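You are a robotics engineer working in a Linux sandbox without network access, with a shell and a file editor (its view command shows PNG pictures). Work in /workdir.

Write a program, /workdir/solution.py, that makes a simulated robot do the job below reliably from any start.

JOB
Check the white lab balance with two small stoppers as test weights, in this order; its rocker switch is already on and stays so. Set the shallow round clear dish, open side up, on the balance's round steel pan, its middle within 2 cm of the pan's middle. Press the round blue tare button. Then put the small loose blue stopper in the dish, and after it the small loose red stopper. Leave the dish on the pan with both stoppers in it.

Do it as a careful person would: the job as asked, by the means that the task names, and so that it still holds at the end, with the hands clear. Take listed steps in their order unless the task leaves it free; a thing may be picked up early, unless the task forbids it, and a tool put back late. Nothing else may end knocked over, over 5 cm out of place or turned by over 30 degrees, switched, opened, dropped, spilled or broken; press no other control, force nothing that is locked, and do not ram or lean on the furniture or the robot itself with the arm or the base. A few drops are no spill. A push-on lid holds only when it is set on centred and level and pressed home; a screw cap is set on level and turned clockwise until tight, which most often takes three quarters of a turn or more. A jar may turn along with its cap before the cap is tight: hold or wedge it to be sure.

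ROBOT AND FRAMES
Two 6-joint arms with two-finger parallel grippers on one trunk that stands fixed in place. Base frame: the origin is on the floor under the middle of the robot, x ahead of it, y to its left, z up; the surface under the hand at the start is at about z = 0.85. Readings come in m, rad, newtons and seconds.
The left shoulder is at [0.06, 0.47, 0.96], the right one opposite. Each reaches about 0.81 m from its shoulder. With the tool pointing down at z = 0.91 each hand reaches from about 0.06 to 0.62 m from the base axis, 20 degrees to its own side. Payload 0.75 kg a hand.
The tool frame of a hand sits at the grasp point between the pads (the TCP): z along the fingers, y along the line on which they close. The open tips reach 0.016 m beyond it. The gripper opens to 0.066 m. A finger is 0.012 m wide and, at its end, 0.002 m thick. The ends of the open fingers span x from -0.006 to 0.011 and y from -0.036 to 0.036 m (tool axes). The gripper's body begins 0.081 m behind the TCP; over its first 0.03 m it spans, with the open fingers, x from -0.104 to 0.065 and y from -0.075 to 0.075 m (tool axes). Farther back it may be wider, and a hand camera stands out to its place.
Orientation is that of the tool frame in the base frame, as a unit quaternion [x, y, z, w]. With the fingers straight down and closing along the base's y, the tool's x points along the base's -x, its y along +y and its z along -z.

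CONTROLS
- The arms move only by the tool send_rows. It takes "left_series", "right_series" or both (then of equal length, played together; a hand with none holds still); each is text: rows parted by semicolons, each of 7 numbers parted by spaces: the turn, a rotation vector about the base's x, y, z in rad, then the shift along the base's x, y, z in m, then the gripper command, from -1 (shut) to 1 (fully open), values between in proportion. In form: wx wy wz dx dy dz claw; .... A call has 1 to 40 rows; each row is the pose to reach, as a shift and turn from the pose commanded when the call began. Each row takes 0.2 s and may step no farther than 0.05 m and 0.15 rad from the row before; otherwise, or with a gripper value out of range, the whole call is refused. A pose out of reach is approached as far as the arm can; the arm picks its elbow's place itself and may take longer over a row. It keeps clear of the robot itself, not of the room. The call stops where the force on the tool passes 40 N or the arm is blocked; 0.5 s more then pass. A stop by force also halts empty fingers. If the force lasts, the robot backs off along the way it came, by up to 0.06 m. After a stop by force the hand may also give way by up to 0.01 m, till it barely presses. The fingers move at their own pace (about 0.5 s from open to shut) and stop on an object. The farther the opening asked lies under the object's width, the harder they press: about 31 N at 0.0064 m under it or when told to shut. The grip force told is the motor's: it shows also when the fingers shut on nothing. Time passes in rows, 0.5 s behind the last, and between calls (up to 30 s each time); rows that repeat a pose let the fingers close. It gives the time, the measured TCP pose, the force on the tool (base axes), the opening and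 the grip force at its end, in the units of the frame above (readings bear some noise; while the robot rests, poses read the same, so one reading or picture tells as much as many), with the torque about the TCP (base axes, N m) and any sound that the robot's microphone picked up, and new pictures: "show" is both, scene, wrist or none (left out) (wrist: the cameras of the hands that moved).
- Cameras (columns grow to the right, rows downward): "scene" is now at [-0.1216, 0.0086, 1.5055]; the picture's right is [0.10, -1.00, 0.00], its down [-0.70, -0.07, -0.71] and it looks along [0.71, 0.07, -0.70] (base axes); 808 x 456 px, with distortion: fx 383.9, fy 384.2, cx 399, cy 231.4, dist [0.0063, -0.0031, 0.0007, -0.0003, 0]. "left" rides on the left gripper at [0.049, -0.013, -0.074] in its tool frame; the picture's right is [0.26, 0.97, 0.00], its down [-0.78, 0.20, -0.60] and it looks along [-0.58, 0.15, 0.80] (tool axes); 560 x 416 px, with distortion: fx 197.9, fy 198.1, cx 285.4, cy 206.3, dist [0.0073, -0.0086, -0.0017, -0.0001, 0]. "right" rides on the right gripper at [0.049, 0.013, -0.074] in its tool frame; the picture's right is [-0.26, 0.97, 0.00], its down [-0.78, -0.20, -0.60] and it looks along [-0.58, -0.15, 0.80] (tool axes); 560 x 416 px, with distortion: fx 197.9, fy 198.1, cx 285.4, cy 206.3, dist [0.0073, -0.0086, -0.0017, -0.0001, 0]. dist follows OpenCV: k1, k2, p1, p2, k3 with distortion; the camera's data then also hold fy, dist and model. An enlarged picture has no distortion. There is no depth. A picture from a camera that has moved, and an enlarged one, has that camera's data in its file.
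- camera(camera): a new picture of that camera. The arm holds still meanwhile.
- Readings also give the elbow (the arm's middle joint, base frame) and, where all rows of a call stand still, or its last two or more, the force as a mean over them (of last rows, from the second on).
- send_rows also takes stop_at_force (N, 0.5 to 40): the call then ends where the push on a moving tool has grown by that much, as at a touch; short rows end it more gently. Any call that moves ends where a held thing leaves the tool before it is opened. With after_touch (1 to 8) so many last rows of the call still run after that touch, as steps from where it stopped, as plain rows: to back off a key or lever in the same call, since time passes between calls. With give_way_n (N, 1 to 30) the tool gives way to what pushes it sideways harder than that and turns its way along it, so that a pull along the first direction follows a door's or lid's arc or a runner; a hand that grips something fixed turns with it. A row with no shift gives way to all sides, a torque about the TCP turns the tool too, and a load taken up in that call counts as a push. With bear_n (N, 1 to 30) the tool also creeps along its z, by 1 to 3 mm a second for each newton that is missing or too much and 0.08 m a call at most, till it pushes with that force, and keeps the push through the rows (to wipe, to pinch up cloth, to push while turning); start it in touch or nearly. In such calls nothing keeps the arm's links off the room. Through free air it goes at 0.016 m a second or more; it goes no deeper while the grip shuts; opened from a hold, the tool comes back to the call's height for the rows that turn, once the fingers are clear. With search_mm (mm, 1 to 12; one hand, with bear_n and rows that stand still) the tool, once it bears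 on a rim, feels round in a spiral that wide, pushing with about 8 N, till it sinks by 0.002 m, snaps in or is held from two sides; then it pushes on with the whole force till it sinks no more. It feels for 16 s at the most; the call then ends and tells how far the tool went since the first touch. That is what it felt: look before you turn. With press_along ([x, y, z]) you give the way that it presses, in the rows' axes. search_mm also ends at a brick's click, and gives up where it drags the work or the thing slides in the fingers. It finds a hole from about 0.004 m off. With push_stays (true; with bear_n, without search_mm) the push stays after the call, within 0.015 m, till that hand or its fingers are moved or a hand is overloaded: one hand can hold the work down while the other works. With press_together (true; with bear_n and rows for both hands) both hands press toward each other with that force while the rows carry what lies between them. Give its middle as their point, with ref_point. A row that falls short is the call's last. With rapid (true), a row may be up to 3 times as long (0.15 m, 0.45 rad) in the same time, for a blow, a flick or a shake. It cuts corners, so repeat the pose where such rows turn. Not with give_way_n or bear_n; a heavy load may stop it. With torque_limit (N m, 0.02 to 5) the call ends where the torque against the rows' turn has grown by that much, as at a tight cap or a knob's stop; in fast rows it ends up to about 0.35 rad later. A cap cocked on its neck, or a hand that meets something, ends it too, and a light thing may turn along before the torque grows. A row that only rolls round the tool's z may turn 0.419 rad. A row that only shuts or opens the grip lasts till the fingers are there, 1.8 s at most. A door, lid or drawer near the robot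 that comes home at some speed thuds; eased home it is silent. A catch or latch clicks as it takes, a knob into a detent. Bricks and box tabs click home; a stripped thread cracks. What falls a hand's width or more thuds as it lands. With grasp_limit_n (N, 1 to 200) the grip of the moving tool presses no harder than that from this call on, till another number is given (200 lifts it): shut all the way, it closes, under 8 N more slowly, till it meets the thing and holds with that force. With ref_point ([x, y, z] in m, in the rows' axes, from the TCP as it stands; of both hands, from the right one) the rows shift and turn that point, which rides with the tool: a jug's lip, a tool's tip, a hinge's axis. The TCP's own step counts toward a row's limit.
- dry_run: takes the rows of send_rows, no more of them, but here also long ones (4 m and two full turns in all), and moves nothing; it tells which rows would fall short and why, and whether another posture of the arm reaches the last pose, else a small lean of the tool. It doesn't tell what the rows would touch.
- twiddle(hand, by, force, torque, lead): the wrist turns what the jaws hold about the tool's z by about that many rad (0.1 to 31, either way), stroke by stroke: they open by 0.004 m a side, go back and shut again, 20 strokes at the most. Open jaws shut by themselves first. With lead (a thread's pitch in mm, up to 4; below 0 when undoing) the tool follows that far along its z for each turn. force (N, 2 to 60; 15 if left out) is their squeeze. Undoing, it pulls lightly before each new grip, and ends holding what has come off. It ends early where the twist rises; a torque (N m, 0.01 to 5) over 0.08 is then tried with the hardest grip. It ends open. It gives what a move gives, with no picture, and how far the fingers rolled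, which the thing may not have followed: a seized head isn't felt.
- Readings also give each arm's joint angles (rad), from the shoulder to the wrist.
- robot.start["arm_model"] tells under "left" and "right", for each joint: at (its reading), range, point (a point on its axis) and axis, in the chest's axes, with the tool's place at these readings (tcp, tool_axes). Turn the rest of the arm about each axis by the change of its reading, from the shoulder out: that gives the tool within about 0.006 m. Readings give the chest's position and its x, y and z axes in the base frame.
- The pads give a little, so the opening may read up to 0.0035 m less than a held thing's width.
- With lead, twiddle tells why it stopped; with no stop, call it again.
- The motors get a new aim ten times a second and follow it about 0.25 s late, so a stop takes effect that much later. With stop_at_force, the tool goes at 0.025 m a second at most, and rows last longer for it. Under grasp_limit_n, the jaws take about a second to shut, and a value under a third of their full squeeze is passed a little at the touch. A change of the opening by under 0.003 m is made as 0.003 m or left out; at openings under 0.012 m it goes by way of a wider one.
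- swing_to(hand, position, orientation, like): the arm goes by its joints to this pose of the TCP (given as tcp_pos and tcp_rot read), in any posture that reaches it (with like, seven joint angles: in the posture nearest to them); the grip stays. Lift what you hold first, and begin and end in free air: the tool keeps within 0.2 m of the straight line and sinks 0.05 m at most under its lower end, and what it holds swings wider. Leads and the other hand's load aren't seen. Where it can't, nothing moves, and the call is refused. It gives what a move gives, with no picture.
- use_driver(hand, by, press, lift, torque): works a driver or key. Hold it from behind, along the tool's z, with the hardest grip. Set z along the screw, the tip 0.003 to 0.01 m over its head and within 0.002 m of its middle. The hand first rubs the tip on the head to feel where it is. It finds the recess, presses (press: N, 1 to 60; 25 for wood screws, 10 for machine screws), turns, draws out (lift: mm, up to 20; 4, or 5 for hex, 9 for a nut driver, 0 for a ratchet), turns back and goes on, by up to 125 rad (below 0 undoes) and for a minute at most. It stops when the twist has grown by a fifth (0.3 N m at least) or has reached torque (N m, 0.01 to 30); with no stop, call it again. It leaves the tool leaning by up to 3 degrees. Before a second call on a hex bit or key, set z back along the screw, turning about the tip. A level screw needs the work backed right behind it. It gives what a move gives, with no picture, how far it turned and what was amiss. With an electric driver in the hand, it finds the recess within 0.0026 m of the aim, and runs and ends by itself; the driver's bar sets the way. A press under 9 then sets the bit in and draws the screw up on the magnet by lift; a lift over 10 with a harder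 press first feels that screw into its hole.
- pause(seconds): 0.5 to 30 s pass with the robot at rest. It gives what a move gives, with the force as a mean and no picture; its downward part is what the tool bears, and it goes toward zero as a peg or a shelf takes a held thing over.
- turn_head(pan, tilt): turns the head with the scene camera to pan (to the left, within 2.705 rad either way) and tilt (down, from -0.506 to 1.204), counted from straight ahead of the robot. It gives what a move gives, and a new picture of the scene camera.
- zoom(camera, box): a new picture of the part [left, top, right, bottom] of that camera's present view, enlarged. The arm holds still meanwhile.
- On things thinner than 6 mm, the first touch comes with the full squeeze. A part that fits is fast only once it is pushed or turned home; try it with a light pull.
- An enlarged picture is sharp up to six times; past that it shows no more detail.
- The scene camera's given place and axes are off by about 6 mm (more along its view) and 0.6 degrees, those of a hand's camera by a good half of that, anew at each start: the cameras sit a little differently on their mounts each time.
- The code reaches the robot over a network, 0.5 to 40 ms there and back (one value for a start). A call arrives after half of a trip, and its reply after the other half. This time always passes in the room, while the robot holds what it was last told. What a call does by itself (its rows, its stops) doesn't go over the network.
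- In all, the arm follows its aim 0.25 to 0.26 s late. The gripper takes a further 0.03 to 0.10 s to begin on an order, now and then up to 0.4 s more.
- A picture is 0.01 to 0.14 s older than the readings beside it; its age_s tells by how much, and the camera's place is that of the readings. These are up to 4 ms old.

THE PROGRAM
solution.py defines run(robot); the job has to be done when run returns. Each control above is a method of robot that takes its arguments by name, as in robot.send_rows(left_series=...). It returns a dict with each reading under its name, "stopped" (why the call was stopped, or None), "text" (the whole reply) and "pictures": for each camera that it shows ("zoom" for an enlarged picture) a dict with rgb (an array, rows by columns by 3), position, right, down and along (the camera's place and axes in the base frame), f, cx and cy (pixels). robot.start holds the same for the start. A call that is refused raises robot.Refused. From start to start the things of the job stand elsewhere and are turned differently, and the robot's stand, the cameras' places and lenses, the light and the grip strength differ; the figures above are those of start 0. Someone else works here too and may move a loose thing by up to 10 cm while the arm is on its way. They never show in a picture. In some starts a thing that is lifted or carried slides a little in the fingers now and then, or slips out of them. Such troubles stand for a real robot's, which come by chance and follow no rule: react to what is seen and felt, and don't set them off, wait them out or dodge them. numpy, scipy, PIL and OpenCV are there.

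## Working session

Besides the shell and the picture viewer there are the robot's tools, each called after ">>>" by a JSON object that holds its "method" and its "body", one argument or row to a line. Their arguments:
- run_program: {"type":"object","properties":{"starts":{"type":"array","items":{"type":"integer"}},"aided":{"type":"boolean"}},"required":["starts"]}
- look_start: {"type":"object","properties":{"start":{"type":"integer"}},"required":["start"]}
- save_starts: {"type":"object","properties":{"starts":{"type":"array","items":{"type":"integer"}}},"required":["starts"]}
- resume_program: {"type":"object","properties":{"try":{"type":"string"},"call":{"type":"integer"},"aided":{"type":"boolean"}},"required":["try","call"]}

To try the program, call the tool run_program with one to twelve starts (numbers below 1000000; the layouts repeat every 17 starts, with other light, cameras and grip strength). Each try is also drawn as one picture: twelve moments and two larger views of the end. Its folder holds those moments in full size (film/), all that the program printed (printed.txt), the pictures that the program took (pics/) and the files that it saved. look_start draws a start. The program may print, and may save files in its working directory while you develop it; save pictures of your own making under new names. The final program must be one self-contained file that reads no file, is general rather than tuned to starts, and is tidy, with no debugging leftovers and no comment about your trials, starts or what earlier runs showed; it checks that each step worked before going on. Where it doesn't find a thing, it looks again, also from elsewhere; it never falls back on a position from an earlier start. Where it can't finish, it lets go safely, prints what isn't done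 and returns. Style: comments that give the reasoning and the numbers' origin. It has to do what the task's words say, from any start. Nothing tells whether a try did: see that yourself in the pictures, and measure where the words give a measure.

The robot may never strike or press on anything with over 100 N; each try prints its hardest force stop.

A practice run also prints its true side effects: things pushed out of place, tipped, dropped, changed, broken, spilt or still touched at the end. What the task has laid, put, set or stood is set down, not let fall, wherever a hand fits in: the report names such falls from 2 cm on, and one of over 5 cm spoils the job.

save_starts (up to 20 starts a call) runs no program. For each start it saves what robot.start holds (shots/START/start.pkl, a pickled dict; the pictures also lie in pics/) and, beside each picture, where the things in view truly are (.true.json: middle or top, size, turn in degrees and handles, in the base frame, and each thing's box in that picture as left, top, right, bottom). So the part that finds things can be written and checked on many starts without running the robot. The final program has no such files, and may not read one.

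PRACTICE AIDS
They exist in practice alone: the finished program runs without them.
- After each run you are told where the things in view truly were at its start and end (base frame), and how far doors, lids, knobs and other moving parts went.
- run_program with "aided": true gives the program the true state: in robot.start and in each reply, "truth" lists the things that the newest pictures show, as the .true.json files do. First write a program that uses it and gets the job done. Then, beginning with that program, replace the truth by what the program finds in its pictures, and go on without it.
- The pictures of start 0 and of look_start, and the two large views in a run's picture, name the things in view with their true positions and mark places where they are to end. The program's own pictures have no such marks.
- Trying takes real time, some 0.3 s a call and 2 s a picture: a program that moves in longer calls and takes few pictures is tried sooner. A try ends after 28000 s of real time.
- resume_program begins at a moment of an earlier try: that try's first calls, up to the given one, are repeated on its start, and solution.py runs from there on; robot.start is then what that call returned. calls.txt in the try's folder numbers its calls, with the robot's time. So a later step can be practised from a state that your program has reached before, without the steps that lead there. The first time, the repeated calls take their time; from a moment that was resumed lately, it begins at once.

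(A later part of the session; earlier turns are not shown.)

>>> {"method": "run_program", "body": {
  "starts": [29,30,31,32,33,1003,2024,3557,4711,5150,6006,7919],
  "aided": false
}}

```text
start 29: the program ran to its end; ended at 142 s after 108 calls; force stops 0; side effects: none; picture: runs/016_start29/film.png
truly, at the start (base frame, m): petri dish middle [0.3, 0.129, 0.857], turned -118.0 degrees; balance pan top [0.62, 0.26, 0.913], turned -90.0 degrees; balance tare button middle [0.51, 0.226, 0.904], slid to -0.0 (shut 0.0, open 0.002); spare stopper middle [0.291, -0.114, 0.859], turned 36.0 degrees; spare stopper middle [0.439, 0.234, 0.859], turned -164.0 degrees; glass thermometer middle [0.41, -0.005, 0.854], turned 0.0 degrees; hotplate stir dial middle [0.488, -0.055, 0.9], turned to 0.0 degrees (shut 0.0, open 180.0); hotplate heat dial middle [0.488, 0.035, 0.9], turned to 270.0 degrees (shut 270.0, open 0.0); balance power switch middle [0.51, 0.195, 0.903], turned to 9.0 degrees (shut -9.0, open 9.0); lab balance middle [0.585, 0.26, 0.878], turned -90.0 degrees; balance pan middle [0.62, 0.26, 0.907], turned -90.0 degrees; block heater power switch middle [0.477, -0.184, 0.878], turned to -9.0 degrees (shut -9.0, open 9.0); block heater temperature dial middle [0.468, -0.308, 0.883], turned to 0.0 degrees (shut 0.0, open 110.0); hotplate middle [0.63, -0.01, 0.9], turned -90.0 degrees; block heater middle [0.57, -0.25, 0.91], turned -90.0 degrees
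truly, at the end (base frame, m): petri dish middle [0.621, 0.261, 0.92], turned -95.0 degrees; balance pan top [0.62, 0.26, 0.913], turned -90.0 degrees; balance tare button middle [0.51, 0.226, 0.904], slid to -0.0 (shut 0.0, open 0.002); spare stopper middle [0.632, 0.255, 0.926], turned 86.0 degrees; spare stopper middle [0.606, 0.264, 0.926], turned -154.0 degrees; colorimeter filter dial middle [0.514, -0.516, 0.921], turned to 0.0 degrees (shut 0.0, open 110.0); colorimeter read button middle [0.51, -0.461, 0.912], slid to -0.0 (shut 0.0, open 0.002); colorimeter zero button middle [0.51, -0.423, 0.912], slid to -0.0 (shut 0.0, open 0.002); colorimeter power switch middle [0.478, -0.52, 0.881], turned to -9.0 degrees (shut -9.0, open 9.0); block heater temperature dial middle [0.468, -0.308, 0.883], turned to 0.0 degrees (shut 0.0, open 110.0); vortex mixer mode dial middle [0.477, -0.648, 0.883], turned to 50.0 degrees (shut 0.0, open 100.0); colorimeter lid middle [0.619, -0.435, 0.96], turned to -0.0 degrees (shut 0.0, open 100.0); cream colorimeter middle [0.575, -0.475, 0.88], turned -90.0 degrees; vortex mixer speed dial middle [0.477, -0.703, 0.883], turned to 0.0 degrees (shut 0.0, open 140.0); vortex mixer cup middle [0.577, -0.675, 0.951], slid to -0.0 (shut 0.0, open 0.003); vortex mixer middle [0.565, -0.675, 0.893], turned -90.0 degrees
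truly, parts that move: balance tare button slides from 0 (shut) to 2 (open) mm: -0 at the start, -0 to 2.5 on the way, -0 at the end; hotplate stir dial turns from 0 (shut) to 180 (open) degrees: 0 at the start, 0 to 0 on the way, 0 at the end; hotplate heat dial turns from 270 (shut) to 0 (open) degrees: 270 at the start, 270 to 270 on the way, 270 at the end; balance power switch turns from -9 (shut) to 9 (open) degrees: 9 at the start, 9 to 9 on the way, 9 at the end; block heater power switch turns from -9 (shut) to 9 (open) degrees: -9 at the start, -9 to -9 on the way, -9 at the end; block heater temperature dial turns from 0 (shut) to 110 (open) degrees: 0 at the start, 0 to 0 on the way, 0 at the end; colorimeter filter dial turns from 0 (shut) to 110 (open) degrees: 0 at the start, 0 to 0 on the way, 0 at the end; colorimeter power switch turns from -9 (shut) to 9 (open) degrees: -9 at the start, -9 to -9 on the way, -9 at the end
Done.

start 30: the program ran to its end; ended at 154 s after 115 calls; force stops 0; side effects: none; picture: runs/016_start30/film.png
truly, at the start (base frame, m): petri dish middle [0.32, 0.016, 0.857], turned -175.0 degrees; balance pan top [0.62, 0.26, 0.913], turned -90.0 degrees; balance tare button middle [0.51, 0.226, 0.904], slid to -0.0 (shut 0.0, open 0.002); spare stopper middle [0.304, -0.117, 0.859], turned -161.0 degrees; spare stopper middle [0.294, 0.276, 0.859], turned 57.0 degrees; glass thermometer middle [0.41, -0.005, 0.854], turned 0.0 degrees; hotplate stir dial middle [0.488, -0.055, 0.9], turned to 0.0 degrees (shut 0.0, open 180.0); hotplate heat dial middle [0.488, 0.035, 0.9], turned to 270.0 degrees (shut 270.0, open 0.0); balance power switch middle [0.51, 0.195, 0.903], turned to 9.0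 degrees (shut -9.0, open 9.0); block heater power switch middle [0.478, -0.184, 0.878], turned to -9.0 degrees (shut -9.0, open 9.0); lab balance middle [0.585, 0.26, 0.878], turned -90.0 degrees; balance pan middle [0.62, 0.26, 0.907], turned -90.0 degrees; hotplate middle [0.63, -0.01, 0.9], turned -90.0 degrees; block heater temperature dial middle [0.468, -0.308, 0.883], turned to 0.0 degrees (shut 0.0, open 110.0); block heater middle [0.57, -0.25, 0.91], turned -90.0 degrees
truly, at the end (base frame, m): petri dish middle [0.621, 0.255, 0.92], turned -125.0 degrees; balance pan top [0.62, 0.26, 0.913], turned -90.0 degrees; balance tare button middle [0.51, 0.226, 0.904], slid to -0.0 (shut 0.0, open 0.002); spare stopper middle [0.634, 0.253, 0.926], turned -163.0 degrees; spare stopper middle [0.607, 0.258, 0.926], turned 85.0 degrees; colorimeter filter dial middle [0.514, -0.516, 0.921], turned to 0.0 degrees (shut 0.0, open 110.0); colorimeter read button middle [0.51, -0.461, 0.912], slid to -0.0 (shut 0.0, open 0.002); colorimeter zero button middle [0.51, -0.423, 0.912], slid to -0.0 (shut 0.0, open 0.002); colorimeter power switch middle [0.479, -0.52, 0.881], turned to -9.0 degrees (shut -9.0, open 9.0); block heater temperature dial middle [0.468, -0.308, 0.883], turned to 0.0 degrees (shut 0.0, open 110.0); vortex mixer mode dial middle [0.478, -0.647, 0.883], turned to 50.0 degrees (shut 0.0, open 100.0); colorimeter lid middle [0.619, -0.435, 0.96], turned to -0.0 degrees (shut 0.0, open 100.0); cream colorimeter middle [0.575, -0.475, 0.88], turned -90.0 degrees; vortex mixer speed dial middle [0.478, -0.702, 0.883], turned to 0.0 degrees (shut 0.0, open 140.0); vortex mixer cup middle [0.577, -0.675, 0.951], slid to -0.0 (shut 0.0, open 0.003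); block heater timer button middle [0.477, -0.228, 0.878], slid to -0.0 (shut 0.0, open 0.002)
truly, parts that move: balance tare button slides from 0 (shut) to 2 (open) mm: -0 at the start, -0 to 2.5 on the way, -0 at the end; hotplate stir dial turns from 0 (shut) to 180 (open) degrees: 0 at the start, 0 to 0 on the way, 0 at the end; hotplate heat dial turns from 270 (shut) to 0 (open) degrees: 270 at the start, 270 to 270 on the way, 270 at the end; balance power switch turns from -9 (shut) to 9 (open) degrees: 9 at the start, 9 to 9 on the way, 9 at the end; block heater power switch turns from -9 (shut) to 9 (open) degrees: -9 at the start, -9 to -9 on the way, -9 at the end; block heater temperature dial turns from 0 (shut) to 110 (open) degrees: 0 at the start, 0 to 0 on the way, 0 at the end; colorimeter filter dial turns from 0 (shut) to 110 (open) degrees: 0 at the start, 0 to 0 on the way, 0 at the end; colorimeter lid turns from 0 (shut) to 100 (open) degrees: -0 at the start, -0 to -0 on the way, -0 at the end
Setback: the red stopper is not where it was
Done.

start 31: the program ran to its end; ended at 160 s after 116 calls; force stops 0; side effects: none; picture: runs/016_start31/film.png
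truly, at the start (base frame, m): petri dish middle [0.347, 0.079, 0.857], turned 93.0 degrees; balance pan top [0.62, 0.26, 0.913], turned -90.0 degrees; balance tare button middle [0.51, 0.226, 0.904], slid to -0.0 (shut 0.0, open 0.002); spare stopper middle [0.322, -0.013, 0.859], turned 124.0 degrees; spare stopper middle [0.443, 0.25, 0.859], turned -134.0 degrees; glass thermometer middle [0.41, -0.005, 0.854], turned 0.0 degrees; hotplate stir dial middle [0.488, -0.055, 0.9], turned to 0.0 degrees (shut 0.0, open 180.0); hotplate heat dial middle [0.488, 0.035, 0.9], turned to 270.0 degrees (shut 270.0, open 0.0); block heater power switch middle [0.477, -0.184, 0.878], turned to -9.0 degrees (shut -9.0, open 9.0); block heater timer button middle [0.477, -0.228, 0.878], slid to -0.0 (shut 0.0, open 0.002); balance power switch middle [0.51, 0.195, 0.903], turned to 9.0 degrees (shut -9.0, open 9.0); block heater temperature dial middle [0.468, -0.308, 0.883], turned to 0.0 degrees (shut 0.0, open 110.0); hotplate middle [0.63, -0.01, 0.9], turned -90.0 degrees; block heater middle [0.57, -0.25, 0.91], turned -90.0 degrees; lab balance middle [0.585, 0.26, 0.878], turned -90.0 degrees; balance pan middle [0.62, 0.26, 0.907], turned -90.0 degrees
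truly, at the end (base frame, m): petri dish middle [0.626, 0.263, 0.92], turned 142.0 degrees; balance pan top [0.62, 0.26, 0.913], turned -90.0 degrees; balance tare button middle [0.51, 0.226, 0.904], slid to -0.0 (shut 0.0, open 0.002); spare stopper middle [0.639, 0.257, 0.926], turned 167.0 degrees; spare stopper middle [0.612, 0.264, 0.926], turned -123.0 degrees; colorimeter filter dial middle [0.514, -0.516, 0.921], turned to 0.0 degrees (shut 0.0, open 110.0); colorimeter read button middle [0.51, -0.461, 0.912], slid to -0.0 (shut 0.0, open 0.002); colorimeter zero button middle [0.51, -0.423, 0.912], slid to -0.0 (shut 0.0, open 0.002); colorimeter power switch middle [0.478, -0.52, 0.881], turned to -9.0 degrees (shut -9.0, open 9.0); block heater temperature dial middle [0.468, -0.308, 0.883], turned to 0.0 degrees (shut 0.0, open 110.0); vortex mixer mode dial middle [0.477, -0.648, 0.883], turned to 50.0 degrees (shut 0.0, open 100.0); colorimeter lid middle [0.619, -0.435, 0.96], turned to -0.0 degrees (shut 0.0, open 100.0); cream colorimeter middle [0.575, -0.475, 0.88], turned -90.0 degrees; vortex mixer speed dial middle [0.477, -0.703, 0.883], turned to 0.0 degrees (shut 0.0, open 140.0); vortex mixer cup middle [0.577, -0.675, 0.951], slid to -0.0 (shut 0.0, open 0.003); block heater timer button middle [0.477, -0.228, 0.878], slid to -0.0 (shut 0.0, open 0.002)
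truly, parts that move: balance tare button slides from 0 (shut) to 2 (open) mm: -0 at the start, -0 to 2.5 on the way, -0 at the end; hotplate stir dial turns from 0 (shut) to 180 (open) degrees: 0 at the start, 0 to 0 on the way, 0 at the end; hotplate heat dial turns from 270 (shut) to 0 (open) degrees: 270 at the start, 270 to 270 on the way, 270 at the end; block heater power switch turns from -9 (shut) to 9 (open) degrees: -9 at the start, -9 to -9 on the way, -9 at the end; block heater timer button slides from 0 (shut) to 2 (open) mm: -0 at the start, -0 to -0 on the way, -0 at the end; balance power switch turns from -9 (shut) to 9 (open) degrees: 9 at the start, 9 to 9 on the way, 9 at the end; block heater temperature dial turns from 0 (shut) to 110 (open) degrees: 0 at the start, 0 to 0 on the way, 0 at the end; colorimeter lid turns from 0 (shut) to 100 (open) degrees: -0 at the start, -0 to -0 on the way, -0 at the end
Setback: the left arm was stopped (stopped in row 6 (left hand): the held thing left the tool; the commanded pose is now the measured one)
Done.

start 32: the program ran to its end; ended at 186 s after 140 calls; force stops 0; side effects: none; picture: runs/016_start32/film.png
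truly, at the start (base frame, m): petri dish middle [0.279, 0.203, 0.857], turned -146.0 degrees; balance pan top [0.62, 0.26, 0.913], turned -90.0 degrees; balance tare button middle [0.51, 0.226, 0.904], slid to -0.0 (shut 0.0, open 0.002); spare stopper middle [0.45, -0.077, 0.859], turned -86.0 degrees; spare stopper middle [0.297, 0.308, 0.859], turned -85.0 degrees; colorimeter read button middle [0.51, -0.461, 0.912], slid to -0.0 (shut 0.0, open 0.002); colorimeter filter dial middle [0.514, -0.516, 0.921], turned to 0.0 degrees (shut 0.0, open 110.0); colorimeter zero button middle [0.51, -0.423, 0.912], slid to -0.0 (shut 0.0, open 0.002); colorimeter power switch middle [0.479, -0.52, 0.881], turned to -9.0 degrees (shut -9.0, open 9.0); block heater temperature dial middle [0.468, -0.308, 0.883], turned to 0.0 degrees (shut 0.0, open 110.0); cream colorimeter middle [0.575, -0.475, 0.88], turned -90.0 degrees; colorimeter lid middle [0.619, -0.435, 0.96], turned to -0.0 degrees (shut 0.0, open 100.0); vortex mixer mode dial middle [0.478, -0.647, 0.883], turned to 50.0 degrees (shut 0.0, open 100.0); vortex mixer speed dial middle [0.478, -0.702, 0.883], turned to 0.0 degrees (shut 0.0, open 140.0); block heater timer button middle [0.477, -0.228, 0.878], slid to -0.0 (shut 0.0, open 0.002); vortex mixer middle [0.565, -0.675, 0.893], turned -90.0 degrees
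truly, at the end (base frame, m): petri dish middle [0.623, 0.265, 0.92], turned -95.0 degrees; balance pan top [0.62, 0.26, 0.913], turned -90.0 degrees; balance tare button middle [0.51, 0.226, 0.904], slid to -0.0 (shut 0.0, open 0.002); spare stopper middle [0.638, 0.26, 0.926], turned 16.0 degrees; spare stopper middle [0.61, 0.264, 0.926], turned -75.0 degrees; colorimeter filter dial middle [0.514, -0.516, 0.921], turned to 0.0 degrees (shut 0.0, open 110.0); colorimeter read button middle [0.51, -0.461, 0.912], slid to -0.0 (shut 0.0, open 0.002); colorimeter zero button middle [0.51, -0.423, 0.912], slid to -0.0 (shut 0.0, open 0.002); colorimeter power switch middle [0.479, -0.52, 0.881], turned to -9.0 degrees (shut -9.0, open 9.0); block heater temperature dial middle [0.468, -0.308, 0.883], turned to 0.0 degrees (shut 0.0, open 110.0); vortex mixer mode dial middle [0.478, -0.647, 0.883], turned to 50.0 degrees (shut 0.0, open 100.0); colorimeter lid middle [0.619, -0.435, 0.96], turned to -0.0 degrees (shut 0.0, open 100.0); cream colorimeter middle [0.575, -0.475, 0.88], turned -90.0 degrees; vortex mixer cup middle [0.577, -0.675, 0.951], slid to -0.0 (shut 0.0, open 0.003); vortex mixer speed dial middle [0.478, -0.702, 0.883], turned to 0.0 degrees (shut 0.0, open 140.0); block heater timer button middle [0.477, -0.228, 0.878], slid to -0.0 (shut 0.0, open 0.002)
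truly, parts that move: balance tare button slides from 0 (shut) to 2 (open) mm: -0 at the start, -0 to 2.5 on the way, -0 at the end; colorimeter read button slides from 0 (shut) to 2 (open) mm: -0 at the start, -0 to -0 on the way, -0 at the end; colorimeter filter dial turns from 0 (shut) to 110 (open) degrees: 0 at the start, 0 to 0 on the way, 0 at the end; colorimeter zero button slides from 0 (shut) to 2 (open) mm: -0 at the start, -0 to -0 on the way, -0 at the end; colorimeter power switch turns from -9 (shut) to 9 (open) degrees: -9 at the start, -9 to -9 on the way, -9 at the end; block heater temperature dial turns from 0 (shut) to 110 (open) degrees: 0 at the start, 0 to 0 on the way, 0 at the end; colorimeter lid turns from 0 (shut) to 100 (open) degrees: -0 at the start, -0 to -0 on the way, -0 at the end; vortex mixer mode dial turns from 0 (shut) to 100 (open) degrees: 50 at the start, 50 to 50 on the way, 50 at the end
Setback: the dish is not where it was
Done.

start 33: the program ran to its end; ended at 141 s after 101 calls; force stops 0; side effects: none; picture: runs/016_start33/film.png
truly, at the start (base frame, m): petri dish middle [0.341, 0.146, 0.857], turned -147.0 degrees; balance pan top [0.62, 0.26, 0.913], turned -90.0 degrees; balance tare button middle [0.51, 0.226, 0.904], slid to -0.0 (shut 0.0, open 0.002); spare stopper middle [0.283, -0.147, 0.859], turned 30.0 degrees; spare stopper middle [0.433, 0.202, 0.859], turned 56.0 degrees; glass thermometer middle [0.41, -0.005, 0.854], turned 0.0 degrees; hotplate stir dial middle [0.488, -0.055, 0.9], turned to 0.0 degrees (shut 0.0, open 180.0); hotplate heat dial middle [0.488, 0.035, 0.9], turned to 270.0 degrees (shut 270.0, open 0.0); block heater power switch middle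 [0.478, -0.184, 0.878], turned to -9.0 degrees (shut -9.0, open 9.0); balance power switch middle [0.51, 0.195, 0.903], turned to 9.0 degrees (shut -9.0, open 9.0); block heater timer button middle [0.477, -0.228, 0.878], slid to -0.0 (shut 0.0, open 0.002); hotplate middle [0.63, -0.01, 0.9], turned -90.0 degrees; block heater temperature dial middle [0.468, -0.308, 0.883], turned to 0.0 degrees (shut 0.0, open 110.0); block heater middle [0.57, -0.25, 0.91], turned -90.0 degrees; lab balance middle [0.585, 0.26, 0.878], turned -90.0 degrees; balance pan middle [0.62, 0.26, 0.907], turned -90.0 degrees
truly, at the end (base frame, m): petri dish middle [0.624, 0.261, 0.92], turned -105.0 degrees; balance pan top [0.62, 0.26, 0.913], turned -90.0 degrees; balance tare button middle [0.51, 0.226, 0.904], slid to -0.0 (shut 0.0, open 0.002); spare stopper middle [0.635, 0.256, 0.926], turned 82.0 degrees; spare stopper middle [0.61, 0.264, 0.926], turned 82.0 degrees; colorimeter filter dial middle [0.514, -0.516, 0.921], turned to 0.0 degrees (shut 0.0, open 110.0); colorimeter read button middle [0.51, -0.461, 0.912], slid to -0.0 (shut 0.0, open 0.002); colorimeter zero button middle [0.51, -0.423, 0.912], slid to -0.0 (shut 0.0, open 0.002); colorimeter power switch middle [0.479, -0.52, 0.881], turned to -9.0 degrees (shut -9.0, open 9.0); block heater temperature dial middle [0.468, -0.308, 0.883], turned to 0.0 degrees (shut 0.0, open 110.0); vortex mixer mode dial middle [0.478, -0.647, 0.883], turned to 50.0 degrees (shut 0.0, open 100.0); colorimeter lid middle [0.619, -0.435, 0.96], turned to -0.0 degrees (shut 0.0, open 100.0); cream colorimeter middle [0.575, -0.475, 0.88], turned -90.0 degrees; vortex mixer speed dial middle [0.478, -0.702, 0.883], turned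 to 0.0 degrees (shut 0.0, open 140.0); vortex mixer cup middle [0.577, -0.675, 0.951], slid to -0.0 (shut 0.0, open 0.003); block heater timer button middle [0.477, -0.228, 0.878], slid to -0.0 (shut 0.0, open 0.002)
truly, parts that move: balance tare button slides from 0 (shut) to 2 (open) mm: -0 at the start, -0 to 2.5 on the way, -0 at the end; hotplate stir dial turns from 0 (shut) to 180 (open) degrees: 0 at the start, 0 to 0 on the way, 0 at the end; hotplate heat dial turns from 270 (shut) to 0 (open) degrees: 270 at the start, 270 to 270 on the way, 270 at the end; block heater power switch turns from -9 (shut) to 9 (open) degrees: -9 at the start, -9 to -9 on the way, -9 at the end; balance power switch turns from -9 (shut) to 9 (open) degrees: 9 at the start, 9 to 9 on the way, 9 at the end; block heater timer button slides from 0 (shut) to 2 (open) mm: -0 at the start, -0 to -0 on the way, -0 at the end; block heater temperature dial turns from 0 (shut) to 110 (open) degrees: 0 at the start, 0 to 0 on the way, 0 at the end; colorimeter zero button slides from 0 (shut) to 2 (open) mm: -0 at the start, -0 to -0 on the way, -0 at the end
Done.

start 1003: the program ran to its end; ended at 135 s after 103 calls; force stops 0; side effects: none; picture: runs/016_start1003/film.png
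truly, at the start (base frame, m): petri dish middle [0.322, 0.228, 0.857], turned -3.0 degrees; balance pan top [0.62, 0.31, 0.913], turned -90.0 degrees; balance tare button middle [0.51, 0.276, 0.904], slid to -0.0 (shut 0.0, open 0.002); spare stopper middle [0.459, 0.03, 0.859], turned -105.0 degrees; spare stopper middle [0.305, 0.356, 0.859], turned -23.0 degrees; colorimeter filter dial middle [0.514, -0.466, 0.921], turned to 0.0 degrees (shut 0.0, open 110.0); colorimeter power switch middle [0.479, -0.47, 0.881], turned to -9.0 degrees (shut -9.0, open 9.0); colorimeter read button middle [0.51, -0.411, 0.912], slid to -0.0 (shut 0.0, open 0.002); colorimeter zero button middle [0.51, -0.373, 0.912], slid to -0.0 (shut 0.0, open 0.002); cream colorimeter middle [0.575, -0.425, 0.88], turned -90.0 degrees; colorimeter lid middle [0.619, -0.385, 0.96], turned to -0.0 degrees (shut 0.0, open 100.0); vortex mixer cup middle [0.577, -0.625, 0.951], slid to -0.0 (shut 0.0, open 0.003); vortex mixer middle [0.565, -0.625, 0.893], turned -90.0 degrees; block heater temperature dial middle [0.468, -0.258, 0.883], turned to 0.0 degrees (shut 0.0, open 110.0); balance power switch middle [0.51, 0.245, 0.903], turned to 9.0 degrees (shut -9.0, open 9.0); block heater timer button middle [0.477, -0.178, 0.878], slid to -0.0 (shut 0.0, open 0.002)
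truly, at the end (base frame, m): petri dish middle [0.623, 0.311, 0.92], turned 29.0 degrees; balance pan top [0.62, 0.31, 0.913], turned -90.0 degrees; balance tare button middle [0.51, 0.276, 0.904], slid to -0.0 (shut 0.0, open 0.002); spare stopper middle [0.639, 0.307, 0.926], turned -124.0 degrees; spare stopper middle [0.609, 0.314, 0.926], turned -1.0 degrees; colorimeter filter dial middle [0.514, -0.466, 0.921], turned to 0.0 degrees (shut 0.0, open 110.0); colorimeter power switch middle [0.479, -0.47, 0.881], turned to -9.0 degrees (shut -9.0, open 9.0); colorimeter read button middle [0.51, -0.411, 0.912], slid to -0.0 (shut 0.0, open 0.002); colorimeter zero button middle [0.51, -0.373, 0.912], slid to -0.0 (shut 0.0, open 0.002); vortex mixer mode dial middle [0.478, -0.597, 0.883], turned to 50.0 degrees (shut 0.0, open 100.0); vortex mixer speed dial middle [0.478, -0.652, 0.883], turned to 0.0 degrees (shut 0.0, open 140.0); vortex mixer cup middle [0.577, -0.625, 0.951], slid to -0.0 (shut 0.0, open 0.003); colorimeter lid middle [0.619, -0.385, 0.96], turned to -0.0 degrees (shut 0.0, open 100.0); block heater temperature dial middle [0.468, -0.258, 0.883], turned to 0.0 degrees (shut 0.0, open 110.0); cream colorimeter middle [0.575, -0.425, 0.88], turned -90.0 degrees; tube stopper middle [0.522, -0.744, 0.957], turned -90.0 degrees
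truly, parts that move: balance tare button slides from 0 (shut) to 2 (open) mm: -0 at the start, -0 to 2.5 on the way, -0 at the end; colorimeter filter dial turns from 0 (shut) to 110 (open) degrees: 0 at the start, 0 to 0 on the way, 0 at the end; colorimeter power switch turns from -9 (shut) to 9 (open) degrees: -9 at the start, -9 to -9 on the way, -9 at the end; colorimeter read button slides from 0 (shut) to 2 (open) mm: -0 at the start, -0 to -0 on the way, -0 at the end; colorimeter zero button slides from 0 (shut) to 2 (open) mm: -0 at the start, -0 to -0 on the way, -0 at the end; colorimeter lid turns from 0 (shut) to 100 (open) degrees: -0 at the start, -0 to -0 on the way, -0 at the end; vortex mixer cup slides from 0 (shut) to 3 (open) mm: -0 at the start, -0 to -0 on the way, -0 at the end; block heater temperature dial turns from 0 (shut) to 110 (open) degrees: 0 at the start, 0 to 0 on the way, 0 at the end
Done.

start 2024: the program ran to its end; ended at 197 s after 145 calls; force stops 0; side effects: none; picture: runs/016_start2024/film.png
truly, at the start (base frame, m): petri dish middle [0.292, 0.094, 0.857], turned 90.0 degrees; balance pan top [0.62, 0.26, 0.913], turned -90.0 degrees; balance tare button middle [0.51, 0.226, 0.904], slid to -0.0 (shut 0.0, open 0.002); spare stopper middle [0.439, 0.044, 0.859], turned 41.0 degrees; spare stopper middle [0.435, 0.272, 0.859], turned -101.0 degrees; colorimeter read button middle [0.51, -0.461, 0.912], slid to -0.0 (shut 0.0, open 0.002); colorimeter filter dial middle [0.514, -0.516, 0.921], turned to 0.0 degrees (shut 0.0, open 110.0); colorimeter zero button middle [0.51, -0.423, 0.912], slid to -0.0 (shut 0.0, open 0.002); colorimeter power switch middle [0.479, -0.52, 0.881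], turned to -9.0 degrees (shut -9.0, open 9.0); block heater temperature dial middle [0.468, -0.308, 0.883], turned to 0.0 degrees (shut 0.0, open 110.0); cream colorimeter middle [0.575, -0.475, 0.88], turned -90.0 degrees; colorimeter lid middle [0.619, -0.435, 0.96], turned to -0.0 degrees (shut 0.0, open 100.0); vortex mixer mode dial middle [0.478, -0.647, 0.883], turned to 50.0 degrees (shut 0.0, open 100.0); balance power switch middle [0.51, 0.195, 0.903], turned to 9.0 degrees (shut -9.0, open 9.0); vortex mixer speed dial middle [0.478, -0.702, 0.883], turned to 0.0 degrees (shut 0.0, open 140.0); block heater timer button middle [0.477, -0.228, 0.878], slid to -0.0 (shut 0.0, open 0.002)
truly, at the end (base frame, m): petri dish middle [0.623, 0.257, 0.92], turned 115.0 degrees; balance pan top [0.62, 0.26, 0.913], turned -90.0 degrees; balance tare button middle [0.51, 0.226, 0.904], slid to -0.0 (shut 0.0, open 0.002); spare stopper middle [0.639, 0.254, 0.926], turned 146.0 degrees; spare stopper middle [0.607, 0.259, 0.926], turned -84.0 degrees; colorimeter filter dial middle [0.514, -0.516, 0.921], turned to 0.0 degrees (shut 0.0, open 110.0); colorimeter read button middle [0.51, -0.461, 0.912], slid to -0.0 (shut 0.0, open 0.002); colorimeter zero button middle [0.51, -0.423, 0.912], slid to -0.0 (shut 0.0, open 0.002); colorimeter power switch middle [0.479, -0.52, 0.881], turned to -9.0 degrees (shut -9.0, open 9.0); block heater temperature dial middle [0.468, -0.308, 0.883], turned to 0.0 degrees (shut 0.0, open 110.0); vortex mixer mode dial middle [0.478, -0.647, 0.883], turned to 50.0 degrees (shut 0.0, open 100.0); colorimeter lid middle [0.619, -0.435, 0.96], turned to -0.0 degrees (shut 0.0, open 100.0); cream colorimeter middle [0.575,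 -0.475, 0.88], turned -90.0 degrees; vortex mixer speed dial middle [0.478, -0.702, 0.883], turned to 0.0 degrees (shut 0.0, open 140.0); vortex mixer cup middle [0.577, -0.675, 0.951], slid to -0.0 (shut 0.0, open 0.003); block heater timer button middle [0.477, -0.228, 0.878], slid to -0.0 (shut 0.0, open 0.002)
truly, parts that move: balance tare button slides from 0 (shut) to 2 (open) mm: -0 at the start, -0 to 2.5 on the way, -0 at the end; colorimeter read button slides from 0 (shut) to 2 (open) mm: -0 at the start, -0 to -0 on the way, -0 at the end; colorimeter filter dial turns from 0 (shut) to 110 (open) degrees: 0 at the start, 0 to 0 on the way, 0 at the end; colorimeter zero button slides from 0 (shut) to 2 (open) mm: -0 at the start, -0 to -0 on the way, -0 at the end; colorimeter power switch turns from -9 (shut) to 9 (open) degrees: -9 at the start, -9 to -9 on the way, -9 at the end; block heater temperature dial turns from 0 (shut) to 110 (open) degrees: 0 at the start, 0 to 0 on the way, 0 at the end; colorimeter lid turns from 0 (shut) to 100 (open) degrees: -0 at the start, -0 to -0 on the way, -0 at the end; vortex mixer mode dial turns from 0 (shut) to 100 (open) degrees: 50 at the start, 50 to 50 on the way, 50 at the end
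Setback: the blue stopper is not where it was
Done.

start 3557: the program ran to its end; ended at 158 s after 115 calls; force stops 0; side effects: none; picture: runs/016_start3557/film.png
truly, at the start (base frame, m): petri dish middle [0.309, 0.011, 0.857], turned -93.0 degrees; balance pan top [0.62, 0.26, 0.913], turned -90.0 degrees; balance tare button middle [0.51, 0.226, 0.904], slid to -0.0 (shut 0.0, open 0.002); spare stopper middle [0.453, 0.02, 0.859], turned 163.0 degrees; spare stopper middle [0.374, 0.172, 0.859], turned 93.0 degrees; glass thermometer middle [0.41, -0.005, 0.854], turned 0.0 degrees; hotplate stir dial middle [0.488, -0.055, 0.9], turned to 0.0 degrees (shut 0.0, open 180.0); hotplate heat dial middle [0.488, 0.035, 0.9], turned to 270.0 degrees (shut 270.0, open 0.0); block heater power switch middle [0.477, -0.184, 0.878], turned to -9.0 degrees (shut -9.0, open 9.0); block heater timer button middle [0.477, -0.228, 0.878], slid to -0.0 (shut 0.0, open 0.002); balance power switch middle [0.51, 0.195, 0.903], turned to 9.0 degrees (shut -9.0, open 9.0); block heater temperature dial middle [0.468, -0.308, 0.883], turned to 0.0 degrees (shut 0.0, open 110.0); hotplate middle [0.63, -0.01, 0.9], turned -90.0 degrees; block heater middle [0.57, -0.25, 0.91], turned -90.0 degrees; lab balance middle [0.585, 0.26, 0.878], turned -90.0 degrees; balance pan middle [0.62, 0.26, 0.907], turned -90.0 degrees
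truly, at the end (base frame, m): petri dish middle [0.62, 0.262, 0.92], turned -40.0 degrees; balance pan top [0.62, 0.26, 0.913], turned -90.0 degrees; balance tare button middle [0.51, 0.226, 0.904], slid to -0.0 (shut 0.0, open 0.002); spare stopper middle [0.636, 0.255, 0.926], turned 143.0 degrees; spare stopper middle [0.607, 0.265, 0.926], turned 121.0 degrees; colorimeter filter dial middle [0.514, -0.516, 0.921], turned to 0.0 degrees (shut 0.0, open 110.0); colorimeter read button middle [0.51, -0.461, 0.912], slid to -0.0 (shut 0.0, open 0.002); colorimeter zero button middle [0.51, -0.423, 0.912], slid to -0.0 (shut 0.0, open 0.002); colorimeter power switch middle [0.478, -0.52, 0.881], turned to -9.0 degrees (shut -9.0, open 9.0); block heater temperature dial middle [0.468, -0.308, 0.883], turned to 0.0 degrees (shut 0.0, open 110.0); vortex mixer mode dial middle [0.477, -0.648, 0.883], turned to 50.0 degrees (shut 0.0, open 100.0); colorimeter lid middle [0.619, -0.435, 0.96], turned to -0.0 degrees (shut 0.0, open 100.0); cream colorimeter middle [0.575, -0.475, 0.88], turned -90.0 degrees; vortex mixer speed dial middle [0.477, -0.703, 0.883], turned to 0.0 degrees (shut 0.0, open 140.0); vortex mixer cup middle [0.577, -0.675, 0.951], slid to -0.0 (shut 0.0, open 0.003); block heater timer button middle [0.477, -0.228, 0.878], slid to -0.0 (shut 0.0, open 0.002)
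truly, parts that move: balance tare button slides from 0 (shut) to 2 (open) mm: -0 at the start, -0 to 2.5 on the way, -0 at the end; hotplate stir dial turns from 0 (shut) to 180 (open) degrees: 0 at the start, 0 to 0 on the way, 0 at the end; hotplate heat dial turns from 270 (shut) to 0 (open) degrees: 270 at the start, 270 to 270 on the way, 270 at the end; block heater power switch turns from -9 (shut) to 9 (open) degrees: -9 at the start, -9 to -9 on the way, -9 at the end; block heater timer button slides from 0 (shut) to 2 (open) mm: -0 at the start, -0 to -0 on the way, -0 at the end; balance power switch turns from -9 (shut) to 9 (open) degrees: 9 at the start, 9 to 9 on the way, 9 at the end; block heater temperature dial turns from 0 (shut) to 110 (open) degrees: 0 at the start, 0 to 0 on the way, 0 at the end; colorimeter power switch turns from -9 (shut) to 9 (open) degrees: -9 at the start, -9 to -9 on the way, -9 at the end
Setback: the dish is not where it was
Done.

start 4711: the program ran to its end; ended at 153 s after 116 calls; force stops 0; side effects: none; picture: runs/016_start4711/film.png
truly, at the start (base frame, m): petri dish middle [0.294, 0.132, 0.857], turned 88.0 degrees; balance pan top [0.62, 0.26, 0.913], turned -90.0 degrees; balance tare button middle [0.51, 0.226, 0.904], slid to -0.0 (shut 0.0, open 0.002); spare stopper middle [0.265, -0.053, 0.859], turned 141.0 degrees; spare stopper middle [0.342, 0.212, 0.859], turned 102.0 degrees; glass thermometer middle [0.41, -0.005, 0.854], turned 0.0 degrees; hotplate stir dial middle [0.488, -0.055, 0.9], turned to 0.0 degrees (shut 0.0, open 180.0); hotplate heat dial middle [0.488, 0.035, 0.9], turned to 270.0 degrees (shut 270.0, open 0.0); block heater power switch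 middle [0.477, -0.184, 0.878], turned to -9.0 degrees (shut -9.0, open 9.0); balance power switch middle [0.51, 0.195, 0.903], turned to 9.0 degrees (shut -9.0, open 9.0); block heater timer button middle [0.477, -0.228, 0.878], slid to -0.0 (shut 0.0, open 0.002); lab balance middle [0.585, 0.26, 0.878], turned -90.0 degrees; balance pan middle [0.62, 0.26, 0.907], turned -90.0 degrees; hotplate middle [0.63, -0.01, 0.9], turned -90.0 degrees; block heater temperature dial middle [0.468, -0.308, 0.883], turned to 0.0 degrees (shut 0.0, open 110.0); block heater middle [0.57, -0.25, 0.91], turned -90.0 degrees
truly, at the end (base frame, m): petri dish middle [0.618, 0.26, 0.92], turned 115.0 degrees; balance pan top [0.62, 0.26, 0.913], turned -90.0 degrees; balance tare button middle [0.51, 0.226, 0.904], slid to -0.0 (shut 0.0, open 0.002); spare stopper middle [0.634, 0.255, 0.926], turned 149.0 degrees; spare stopper middle [0.608, 0.263, 0.926], turned 128.0 degrees; colorimeter filter dial middle [0.514, -0.516, 0.921], turned to 0.0 degrees (shut 0.0, open 110.0); colorimeter read button middle [0.51, -0.461, 0.912], slid to -0.0 (shut 0.0, open 0.002); colorimeter zero button middle [0.51, -0.423, 0.912], slid to -0.0 (shut 0.0, open 0.002); colorimeter power switch middle [0.478, -0.52, 0.881], turned to -9.0 degrees (shut -9.0, open 9.0); block heater temperature dial middle [0.468, -0.308, 0.883], turned to 0.0 degrees (shut 0.0, open 110.0); vortex mixer mode dial middle [0.477, -0.648, 0.883], turned to 50.0 degrees (shut 0.0, open 100.0); colorimeter lid middle [0.619, -0.435, 0.96], turned to -0.0 degrees (shut 0.0, open 100.0); cream colorimeter middle [0.575, -0.475, 0.88], turned -90.0 degrees; vortex mixer speed dial middle [0.477, -0.703, 0.883],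 turned to 0.0 degrees (shut 0.0, open 140.0); vortex mixer cup middle [0.577, -0.675, 0.951], slid to -0.0 (shut 0.0, open 0.003); vortex mixer middle [0.565, -0.675, 0.893], turned -90.0 degrees
truly, parts that move: balance tare button slides from 0 (shut) to 2 (open) mm: -0 at the start, -0 to 2.5 on the way, -0 at the end; hotplate stir dial turns from 0 (shut) to 180 (open) degrees: 0 at the start, 0 to 0 on the way, 0 at the end; hotplate heat dial turns from 270 (shut) to 0 (open) degrees: 270 at the start, 270 to 270 on the way, 270 at the end; block heater power switch turns from -9 (shut) to 9 (open) degrees: -9 at the start, -9 to -9 on the way, -9 at the end; balance power switch turns from -9 (shut) to 9 (open) degrees: 9 at the start, 9 to 9 on the way, 9 at the end; block heater timer button slides from 0 (shut) to 2 (open) mm: -0 at the start, -0 to -0 on the way, -0 at the end; block heater temperature dial turns from 0 (shut) to 110 (open) degrees: 0 at the start, 0 to 0 on the way, 0 at the end; colorimeter read button slides from 0 (shut) to 2 (open) mm: -0 at the start, -0 to -0 on the way, -0 at the end
Setback: the red stopper is not where it was
Done.

start 5150: the program ran to its end; ended at 144 s after 104 calls; force stops 0; side effects: none; picture: runs/016_start5150/film.png
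truly, at the start (base frame, m): petri dish middle [0.341, 0.146, 0.857], turned -147.0 degrees; balance pan top [0.62, 0.26, 0.913], turned -90.0 degrees; balance tare button middle [0.51, 0.226, 0.904], slid to -0.0 (shut 0.0, open 0.002); spare stopper middle [0.283, -0.147, 0.859], turned 30.0 degrees; spare stopper middle [0.433, 0.202, 0.859], turned 56.0 degrees; glass thermometer middle [0.41, -0.005, 0.854], turned 0.0 degrees; hotplate stir dial middle [0.488, -0.055, 0.9], turned to 0.0 degrees (shut 0.0, open 180.0); hotplate heat dial middle [0.488, 0.035, 0.9], turned to 270.0 degrees (shut 270.0, open 0.0); block heater power switch middle [0.477, -0.184, 0.878], turned to -9.0 degrees (shut -9.0, open 9.0); balance power switch middle [0.51, 0.195, 0.903], turned to 9.0 degrees (shut -9.0, open 9.0); block heater timer button middle [0.477, -0.228, 0.878], slid to -0.0 (shut 0.0, open 0.002); block heater temperature dial middle [0.468, -0.308, 0.883], turned to 0.0 degrees (shut 0.0, open 110.0); hotplate middle [0.63, -0.01, 0.9], turned -90.0 degrees; block heater middle [0.57, -0.25, 0.91], turned -90.0 degrees; lab balance middle [0.585, 0.26, 0.878], turned -90.0 degrees; balance pan middle [0.62, 0.26, 0.907], turned -90.0 degrees
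truly, at the end (base frame, m): petri dish middle [0.622, 0.262, 0.92], turned -118.0 degrees; balance pan top [0.62, 0.26, 0.913], turned -90.0 degrees; balance tare button middle [0.51, 0.226, 0.904], slid to -0.0 (shut 0.0, open 0.002); spare stopper middle [0.635, 0.257, 0.926], turned 81.0 degrees; spare stopper middle [0.609, 0.264, 0.926], turned 98.0 degrees; colorimeter filter dial middle [0.514, -0.516, 0.921], turned to 0.0 degrees (shut 0.0, open 110.0); colorimeter read button middle [0.51, -0.461, 0.912], slid to -0.0 (shut 0.0, open 0.002); colorimeter zero button middle [0.51, -0.423, 0.912], slid to -0.0 (shut 0.0, open 0.002); colorimeter power switch middle [0.478, -0.52, 0.881], turned to -9.0 degrees (shut -9.0, open 9.0); block heater temperature dial middle [0.468, -0.308, 0.883], turned to 0.0 degrees (shut 0.0, open 110.0); vortex mixer mode dial middle [0.477, -0.648, 0.883], turned to 50.0 degrees (shut 0.0, open 100.0); colorimeter lid middle [0.619, -0.435, 0.96], turned to -0.0 degrees (shut 0.0, open 100.0); cream colorimeter middle [0.575, -0.475, 0.88], turned -90.0 degrees; vortex mixer speed dial middle [0.477, -0.703, 0.883], turned to 0.0 degrees (shut 0.0, open 140.0); vortex mixer cup middle [0.577, -0.675, 0.951], slid to -0.0 (shut 0.0, open 0.003); block heater timer button middle [0.477, -0.228, 0.878], slid to -0.0 (shut 0.0, open 0.002)
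truly, parts that move: balance tare button slides from 0 (shut) to 2 (open) mm: -0 at the start, -0 to 2.5 on the way, -0 at the end; hotplate stir dial turns from 0 (shut) to 180 (open) degrees: 0 at the start, 0 to 0 on the way, 0 at the end; hotplate heat dial turns from 270 (shut) to 0 (open) degrees: 270 at the start, 270 to 270 on the way, 270 at the end; block heater power switch turns from -9 (shut) to 9 (open) degrees: -9 at the start, -9 to -9 on the way, -9 at the end; balance power switch turns from -9 (shut) to 9 (open) degrees: 9 at the start, 9 to 9 on the way, 9 at the end; block heater timer button slides from 0 (shut) to 2 (open) mm: -0 at the start, -0 to -0 on the way, -0 at the end; block heater temperature dial turns from 0 (shut) to 110 (open) degrees: 0 at the start, 0 to 0 on the way, 0 at the end; colorimeter filter dial turns from 0 (shut) to 110 (open) degrees: 0 at the start, 0 to 0 on the way, 0 at the end
Done.

start 6006: the program ran to its end; ended at 136 s after 99 calls; force stops 0; side effects: none; picture: runs/016_start6006/film.png
truly, at the start (base frame, m): petri dish middle [0.304, 0.208, 0.857], turned 37.0 degrees; balance pan top [0.62, 0.26, 0.913], turned -90.0 degrees; balance tare button middle [0.51, 0.226, 0.904], slid to -0.0 (shut 0.0, open 0.002); spare stopper middle [0.305, -0.041, 0.859], turned 165.0 degrees; spare stopper middle [0.325, 0.09, 0.859], turned -77.0 degrees; colorimeter read button middle [0.51, -0.461, 0.912], slid to -0.0 (shut 0.0, open 0.002); colorimeter filter dial middle [0.514, -0.516, 0.921], turned to 0.0 degrees (shut 0.0, open 110.0); colorimeter zero button middle [0.51, -0.423, 0.912], slid to -0.0 (shut 0.0, open 0.002); colorimeter power switch middle [0.479, -0.52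, 0.881], turned to -9.0 degrees (shut -9.0, open 9.0); block heater temperature dial middle [0.468, -0.308, 0.883], turned to 0.0 degrees (shut 0.0, open 110.0); cream colorimeter middle [0.575, -0.475, 0.88], turned -90.0 degrees; colorimeter lid middle [0.619, -0.435, 0.96], turned to -0.0 degrees (shut 0.0, open 100.0); vortex mixer mode dial middle [0.478, -0.647, 0.883], turned to 50.0 degrees (shut 0.0, open 100.0); vortex mixer speed dial middle [0.478, -0.702, 0.883], turned to 0.0 degrees (shut 0.0, open 140.0); vortex mixer middle [0.565, -0.675, 0.893], turned -90.0 degrees; balance power switch middle [0.51, 0.195, 0.903], turned to 9.0 degrees (shut -9.0, open 9.0)
truly, at the end (base frame, m): petri dish middle [0.622, 0.257, 0.92], turned 55.0 degrees; balance pan top [0.62, 0.26, 0.913], turned -90.0 degrees; balance tare button middle [0.51, 0.226, 0.904], slid to -0.0 (shut 0.0, open 0.002); spare stopper middle [0.635, 0.254, 0.926], turned -155.0 degrees; spare stopper middle [0.608, 0.258, 0.926], turned -37.0 degrees; colorimeter filter dial middle [0.514, -0.516, 0.921], turned to 0.0 degrees (shut 0.0, open 110.0); colorimeter read button middle [0.51, -0.461, 0.912], slid to -0.0 (shut 0.0, open 0.002); colorimeter zero button middle [0.51, -0.423, 0.912], slid to -0.0 (shut 0.0, open 0.002); colorimeter power switch middle [0.479, -0.52, 0.881], turned to -9.0 degrees (shut -9.0, open 9.0); block heater temperature dial middle [0.468, -0.308, 0.883], turned to 0.0 degrees (shut 0.0, open 110.0); vortex mixer mode dial middle [0.478, -0.647, 0.883], turned to 50.0 degrees (shut 0.0, open 100.0); colorimeter lid middle [0.619, -0.435, 0.96], turned to -0.0 degrees (shut 0.0, open 100.0); cream colorimeter middle [0.575, -0.475, 0.88], turned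 -90.0 degrees; vortex mixer speed dial middle [0.478, -0.702, 0.883], turned to 0.0 degrees (shut 0.0, open 140.0); vortex mixer cup middle [0.577, -0.675, 0.951], slid to -0.0 (shut 0.0, open 0.003); block heater timer button middle [0.477, -0.228, 0.878], slid to -0.0 (shut 0.0, open 0.002)
truly, parts that move: balance tare button slides from 0 (shut) to 2 (open) mm: -0 at the start, -0 to 2.5 on the way, -0 at the end; colorimeter read button slides from 0 (shut) to 2 (open) mm: -0 at the start, -0 to -0 on the way, -0 at the end; colorimeter filter dial turns from 0 (shut) to 110 (open) degrees: 0 at the start, 0 to 0 on the way, 0 at the end; colorimeter zero button slides from 0 (shut) to 2 (open) mm: -0 at the start, -0 to -0 on the way, -0 at the end; colorimeter power switch turns from -9 (shut) to 9 (open) degrees: -9 at the start, -9 to -9 on the way, -9 at the end; block heater temperature dial turns from 0 (shut) to 110 (open) degrees: 0 at the start, 0 to 0 on the way, 0 at the end; colorimeter lid turns from 0 (shut) to 100 (open) degrees: -0 at the start, -0 to -0 on the way, -0 at the end; vortex mixer mode dial turns from 0 (shut) to 100 (open) degrees: 50 at the start, 50 to 50 on the way, 50 at the end
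Done.

start 7919: the program ran to its end; ended at 136 s after 100 calls; force stops 0; side effects: none; picture: runs/016_start7919/film.png
truly, at the start (base frame, m): petri dish middle [0.347, 0.079, 0.857], turned 93.0 degrees; balance pan top [0.62, 0.26, 0.913], turned -90.0 degrees; balance tare button middle [0.51, 0.226, 0.904], slid to -0.0 (shut 0.0, open 0.002); spare stopper middle [0.322, -0.013, 0.859], turned 124.0 degrees; spare stopper middle [0.443, 0.25, 0.859], turned -134.0 degrees; glass thermometer middle [0.41, -0.005, 0.854], turned 0.0 degrees; hotplate heat dial middle [0.488, 0.035, 0.9], turned to 270.0 degrees (shut 270.0, open 0.0); hotplate stir dial middle [0.488, -0.055, 0.9], turned to 0.0 degrees (shut 0.0, open 180.0); block heater power switch middle [0.477, -0.184, 0.878], turned to -9.0 degrees (shut -9.0, open 9.0); balance power switch middle [0.51, 0.195, 0.903], turned to 9.0 degrees (shut -9.0, open 9.0); block heater timer button middle [0.477, -0.228, 0.878], slid to -0.0 (shut 0.0, open 0.002); hotplate middle [0.63, -0.01, 0.9], turned -90.0 degrees; block heater temperature dial middle [0.468, -0.308, 0.883], turned to 0.0 degrees (shut 0.0, open 110.0); lab balance middle [0.585, 0.26, 0.878], turned -90.0 degrees; balance pan middle [0.62, 0.26, 0.907], turned -90.0 degrees; block heater middle [0.57, -0.25, 0.91], turned -90.0 degrees
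truly, at the end (base frame, m): petri dish middle [0.624, 0.266, 0.92], turned 135.0 degrees; balance pan top [0.62, 0.26, 0.913], turned -90.0 degrees; balance tare button middle [0.51, 0.226, 0.904], slid to -0.0 (shut 0.0, open 0.002); spare stopper middle [0.639, 0.262, 0.926], turned 167.0 degrees; spare stopper middle [0.61, 0.269, 0.926], turned -124.0 degrees; colorimeter filter dial middle [0.514, -0.516, 0.921], turned to 0.0 degrees (shut 0.0, open 110.0); colorimeter read button middle [0.51, -0.461, 0.912], slid to -0.0 (shut 0.0, open 0.002); colorimeter zero button middle [0.51, -0.423, 0.912], slid to -0.0 (shut 0.0, open 0.002); colorimeter power switch middle [0.478, -0.52, 0.881], turned to -9.0 degrees (shut -9.0, open 9.0); block heater temperature dial middle [0.468, -0.308, 0.883], turned to 0.0 degrees (shut 0.0, open 110.0); vortex mixer mode dial middle [0.477, -0.648, 0.883], turned to 50.0 degrees (shut 0.0, open 100.0); colorimeter lid middle [0.619, -0.435, 0.96], turned to -0.0 degrees (shut 0.0, open 100.0); cream colorimeter middle [0.575, -0.475, 0.88], turned -90.0 degrees; vortex mixer speed dial middle [0.477, -0.703, 0.883], turned to 0.0 degrees (shut 0.0, open 140.0); vortex mixer cup middle [0.577, -0.675, 0.951], slid to -0.0 (shut 0.0, open 0.003); block heater timer button middle [0.477, -0.228, 0.878], slid to -0.0 (shut 0.0, open 0.002)
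truly, parts that move: balance tare button slides from 0 (shut) to 2 (open) mm: -0 at the start, -0 to 2.5 on the way, -0 at the end; hotplate heat dial turns from 270 (shut) to 0 (open) degrees: 270 at the start, 270 to 270 on the way, 270 at the end; hotplate stir dial turns from 0 (shut) to 180 (open) degrees: 0 at the start, 0 to 0 on the way, 0 at the end; block heater power switch turns from -9 (shut) to 9 (open) degrees: -9 at the start, -9 to -9 on the way, -9 at the end; balance power switch turns from -9 (shut) to 9 (open) degrees: 9 at the start, 9 to 9 on the way, 9 at the end; block heater timer button slides from 0 (shut) to 2 (open) mm: -0 at the start, -0 to -0 on the way, -0 at the end; block heater temperature dial turns from 0 (shut) to 110 (open) degrees: 0 at the start, 0 to 0 on the way, 0 at the end; colorimeter zero button slides from 0 (shut) to 2 (open) mm: -0 at the start, -0 to -0 on the way, -0 at the end
Done.
```

```bash
cd /workdir && grep -n -i "left the tool\|thud\|click" runs/016_start31/calls.txt | cut -c1-200 | head; sed -n 1,3p runs/016_start31/calls.txt | cut -c1-200; python - <<'E'
import glob,os
from PIL import Image, ImageDraw
starts=[29,30,31,32,33,1003,2024,3557,4711,5150,6006,7919]
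W,H=400,226
sheet=Image.new('RGB',(W*3,H*4))
for i,s in enumerate(starts):
    f=sorted(glob.glob(f'runs/016_start{s}/pics/*_zoom.png'))[-1]
    im=Image.open(f).convert('RGB'); w,h=im.size
    im=im.crop((w*0.2,h*0.05,w*0.8,h*0.65)).resize((W,H)); ImageDraw.Draw(im).text((4,4),str(s),fill=(255,255,0))
    sheet.paste(im,((i%3)*W,(i//3)*H))
sheet.save('/tmp/ends.png')
E
```

```text
1 2.6 s send_rows
2 6.3 s send_rows
3 7.4 s turn_head
```

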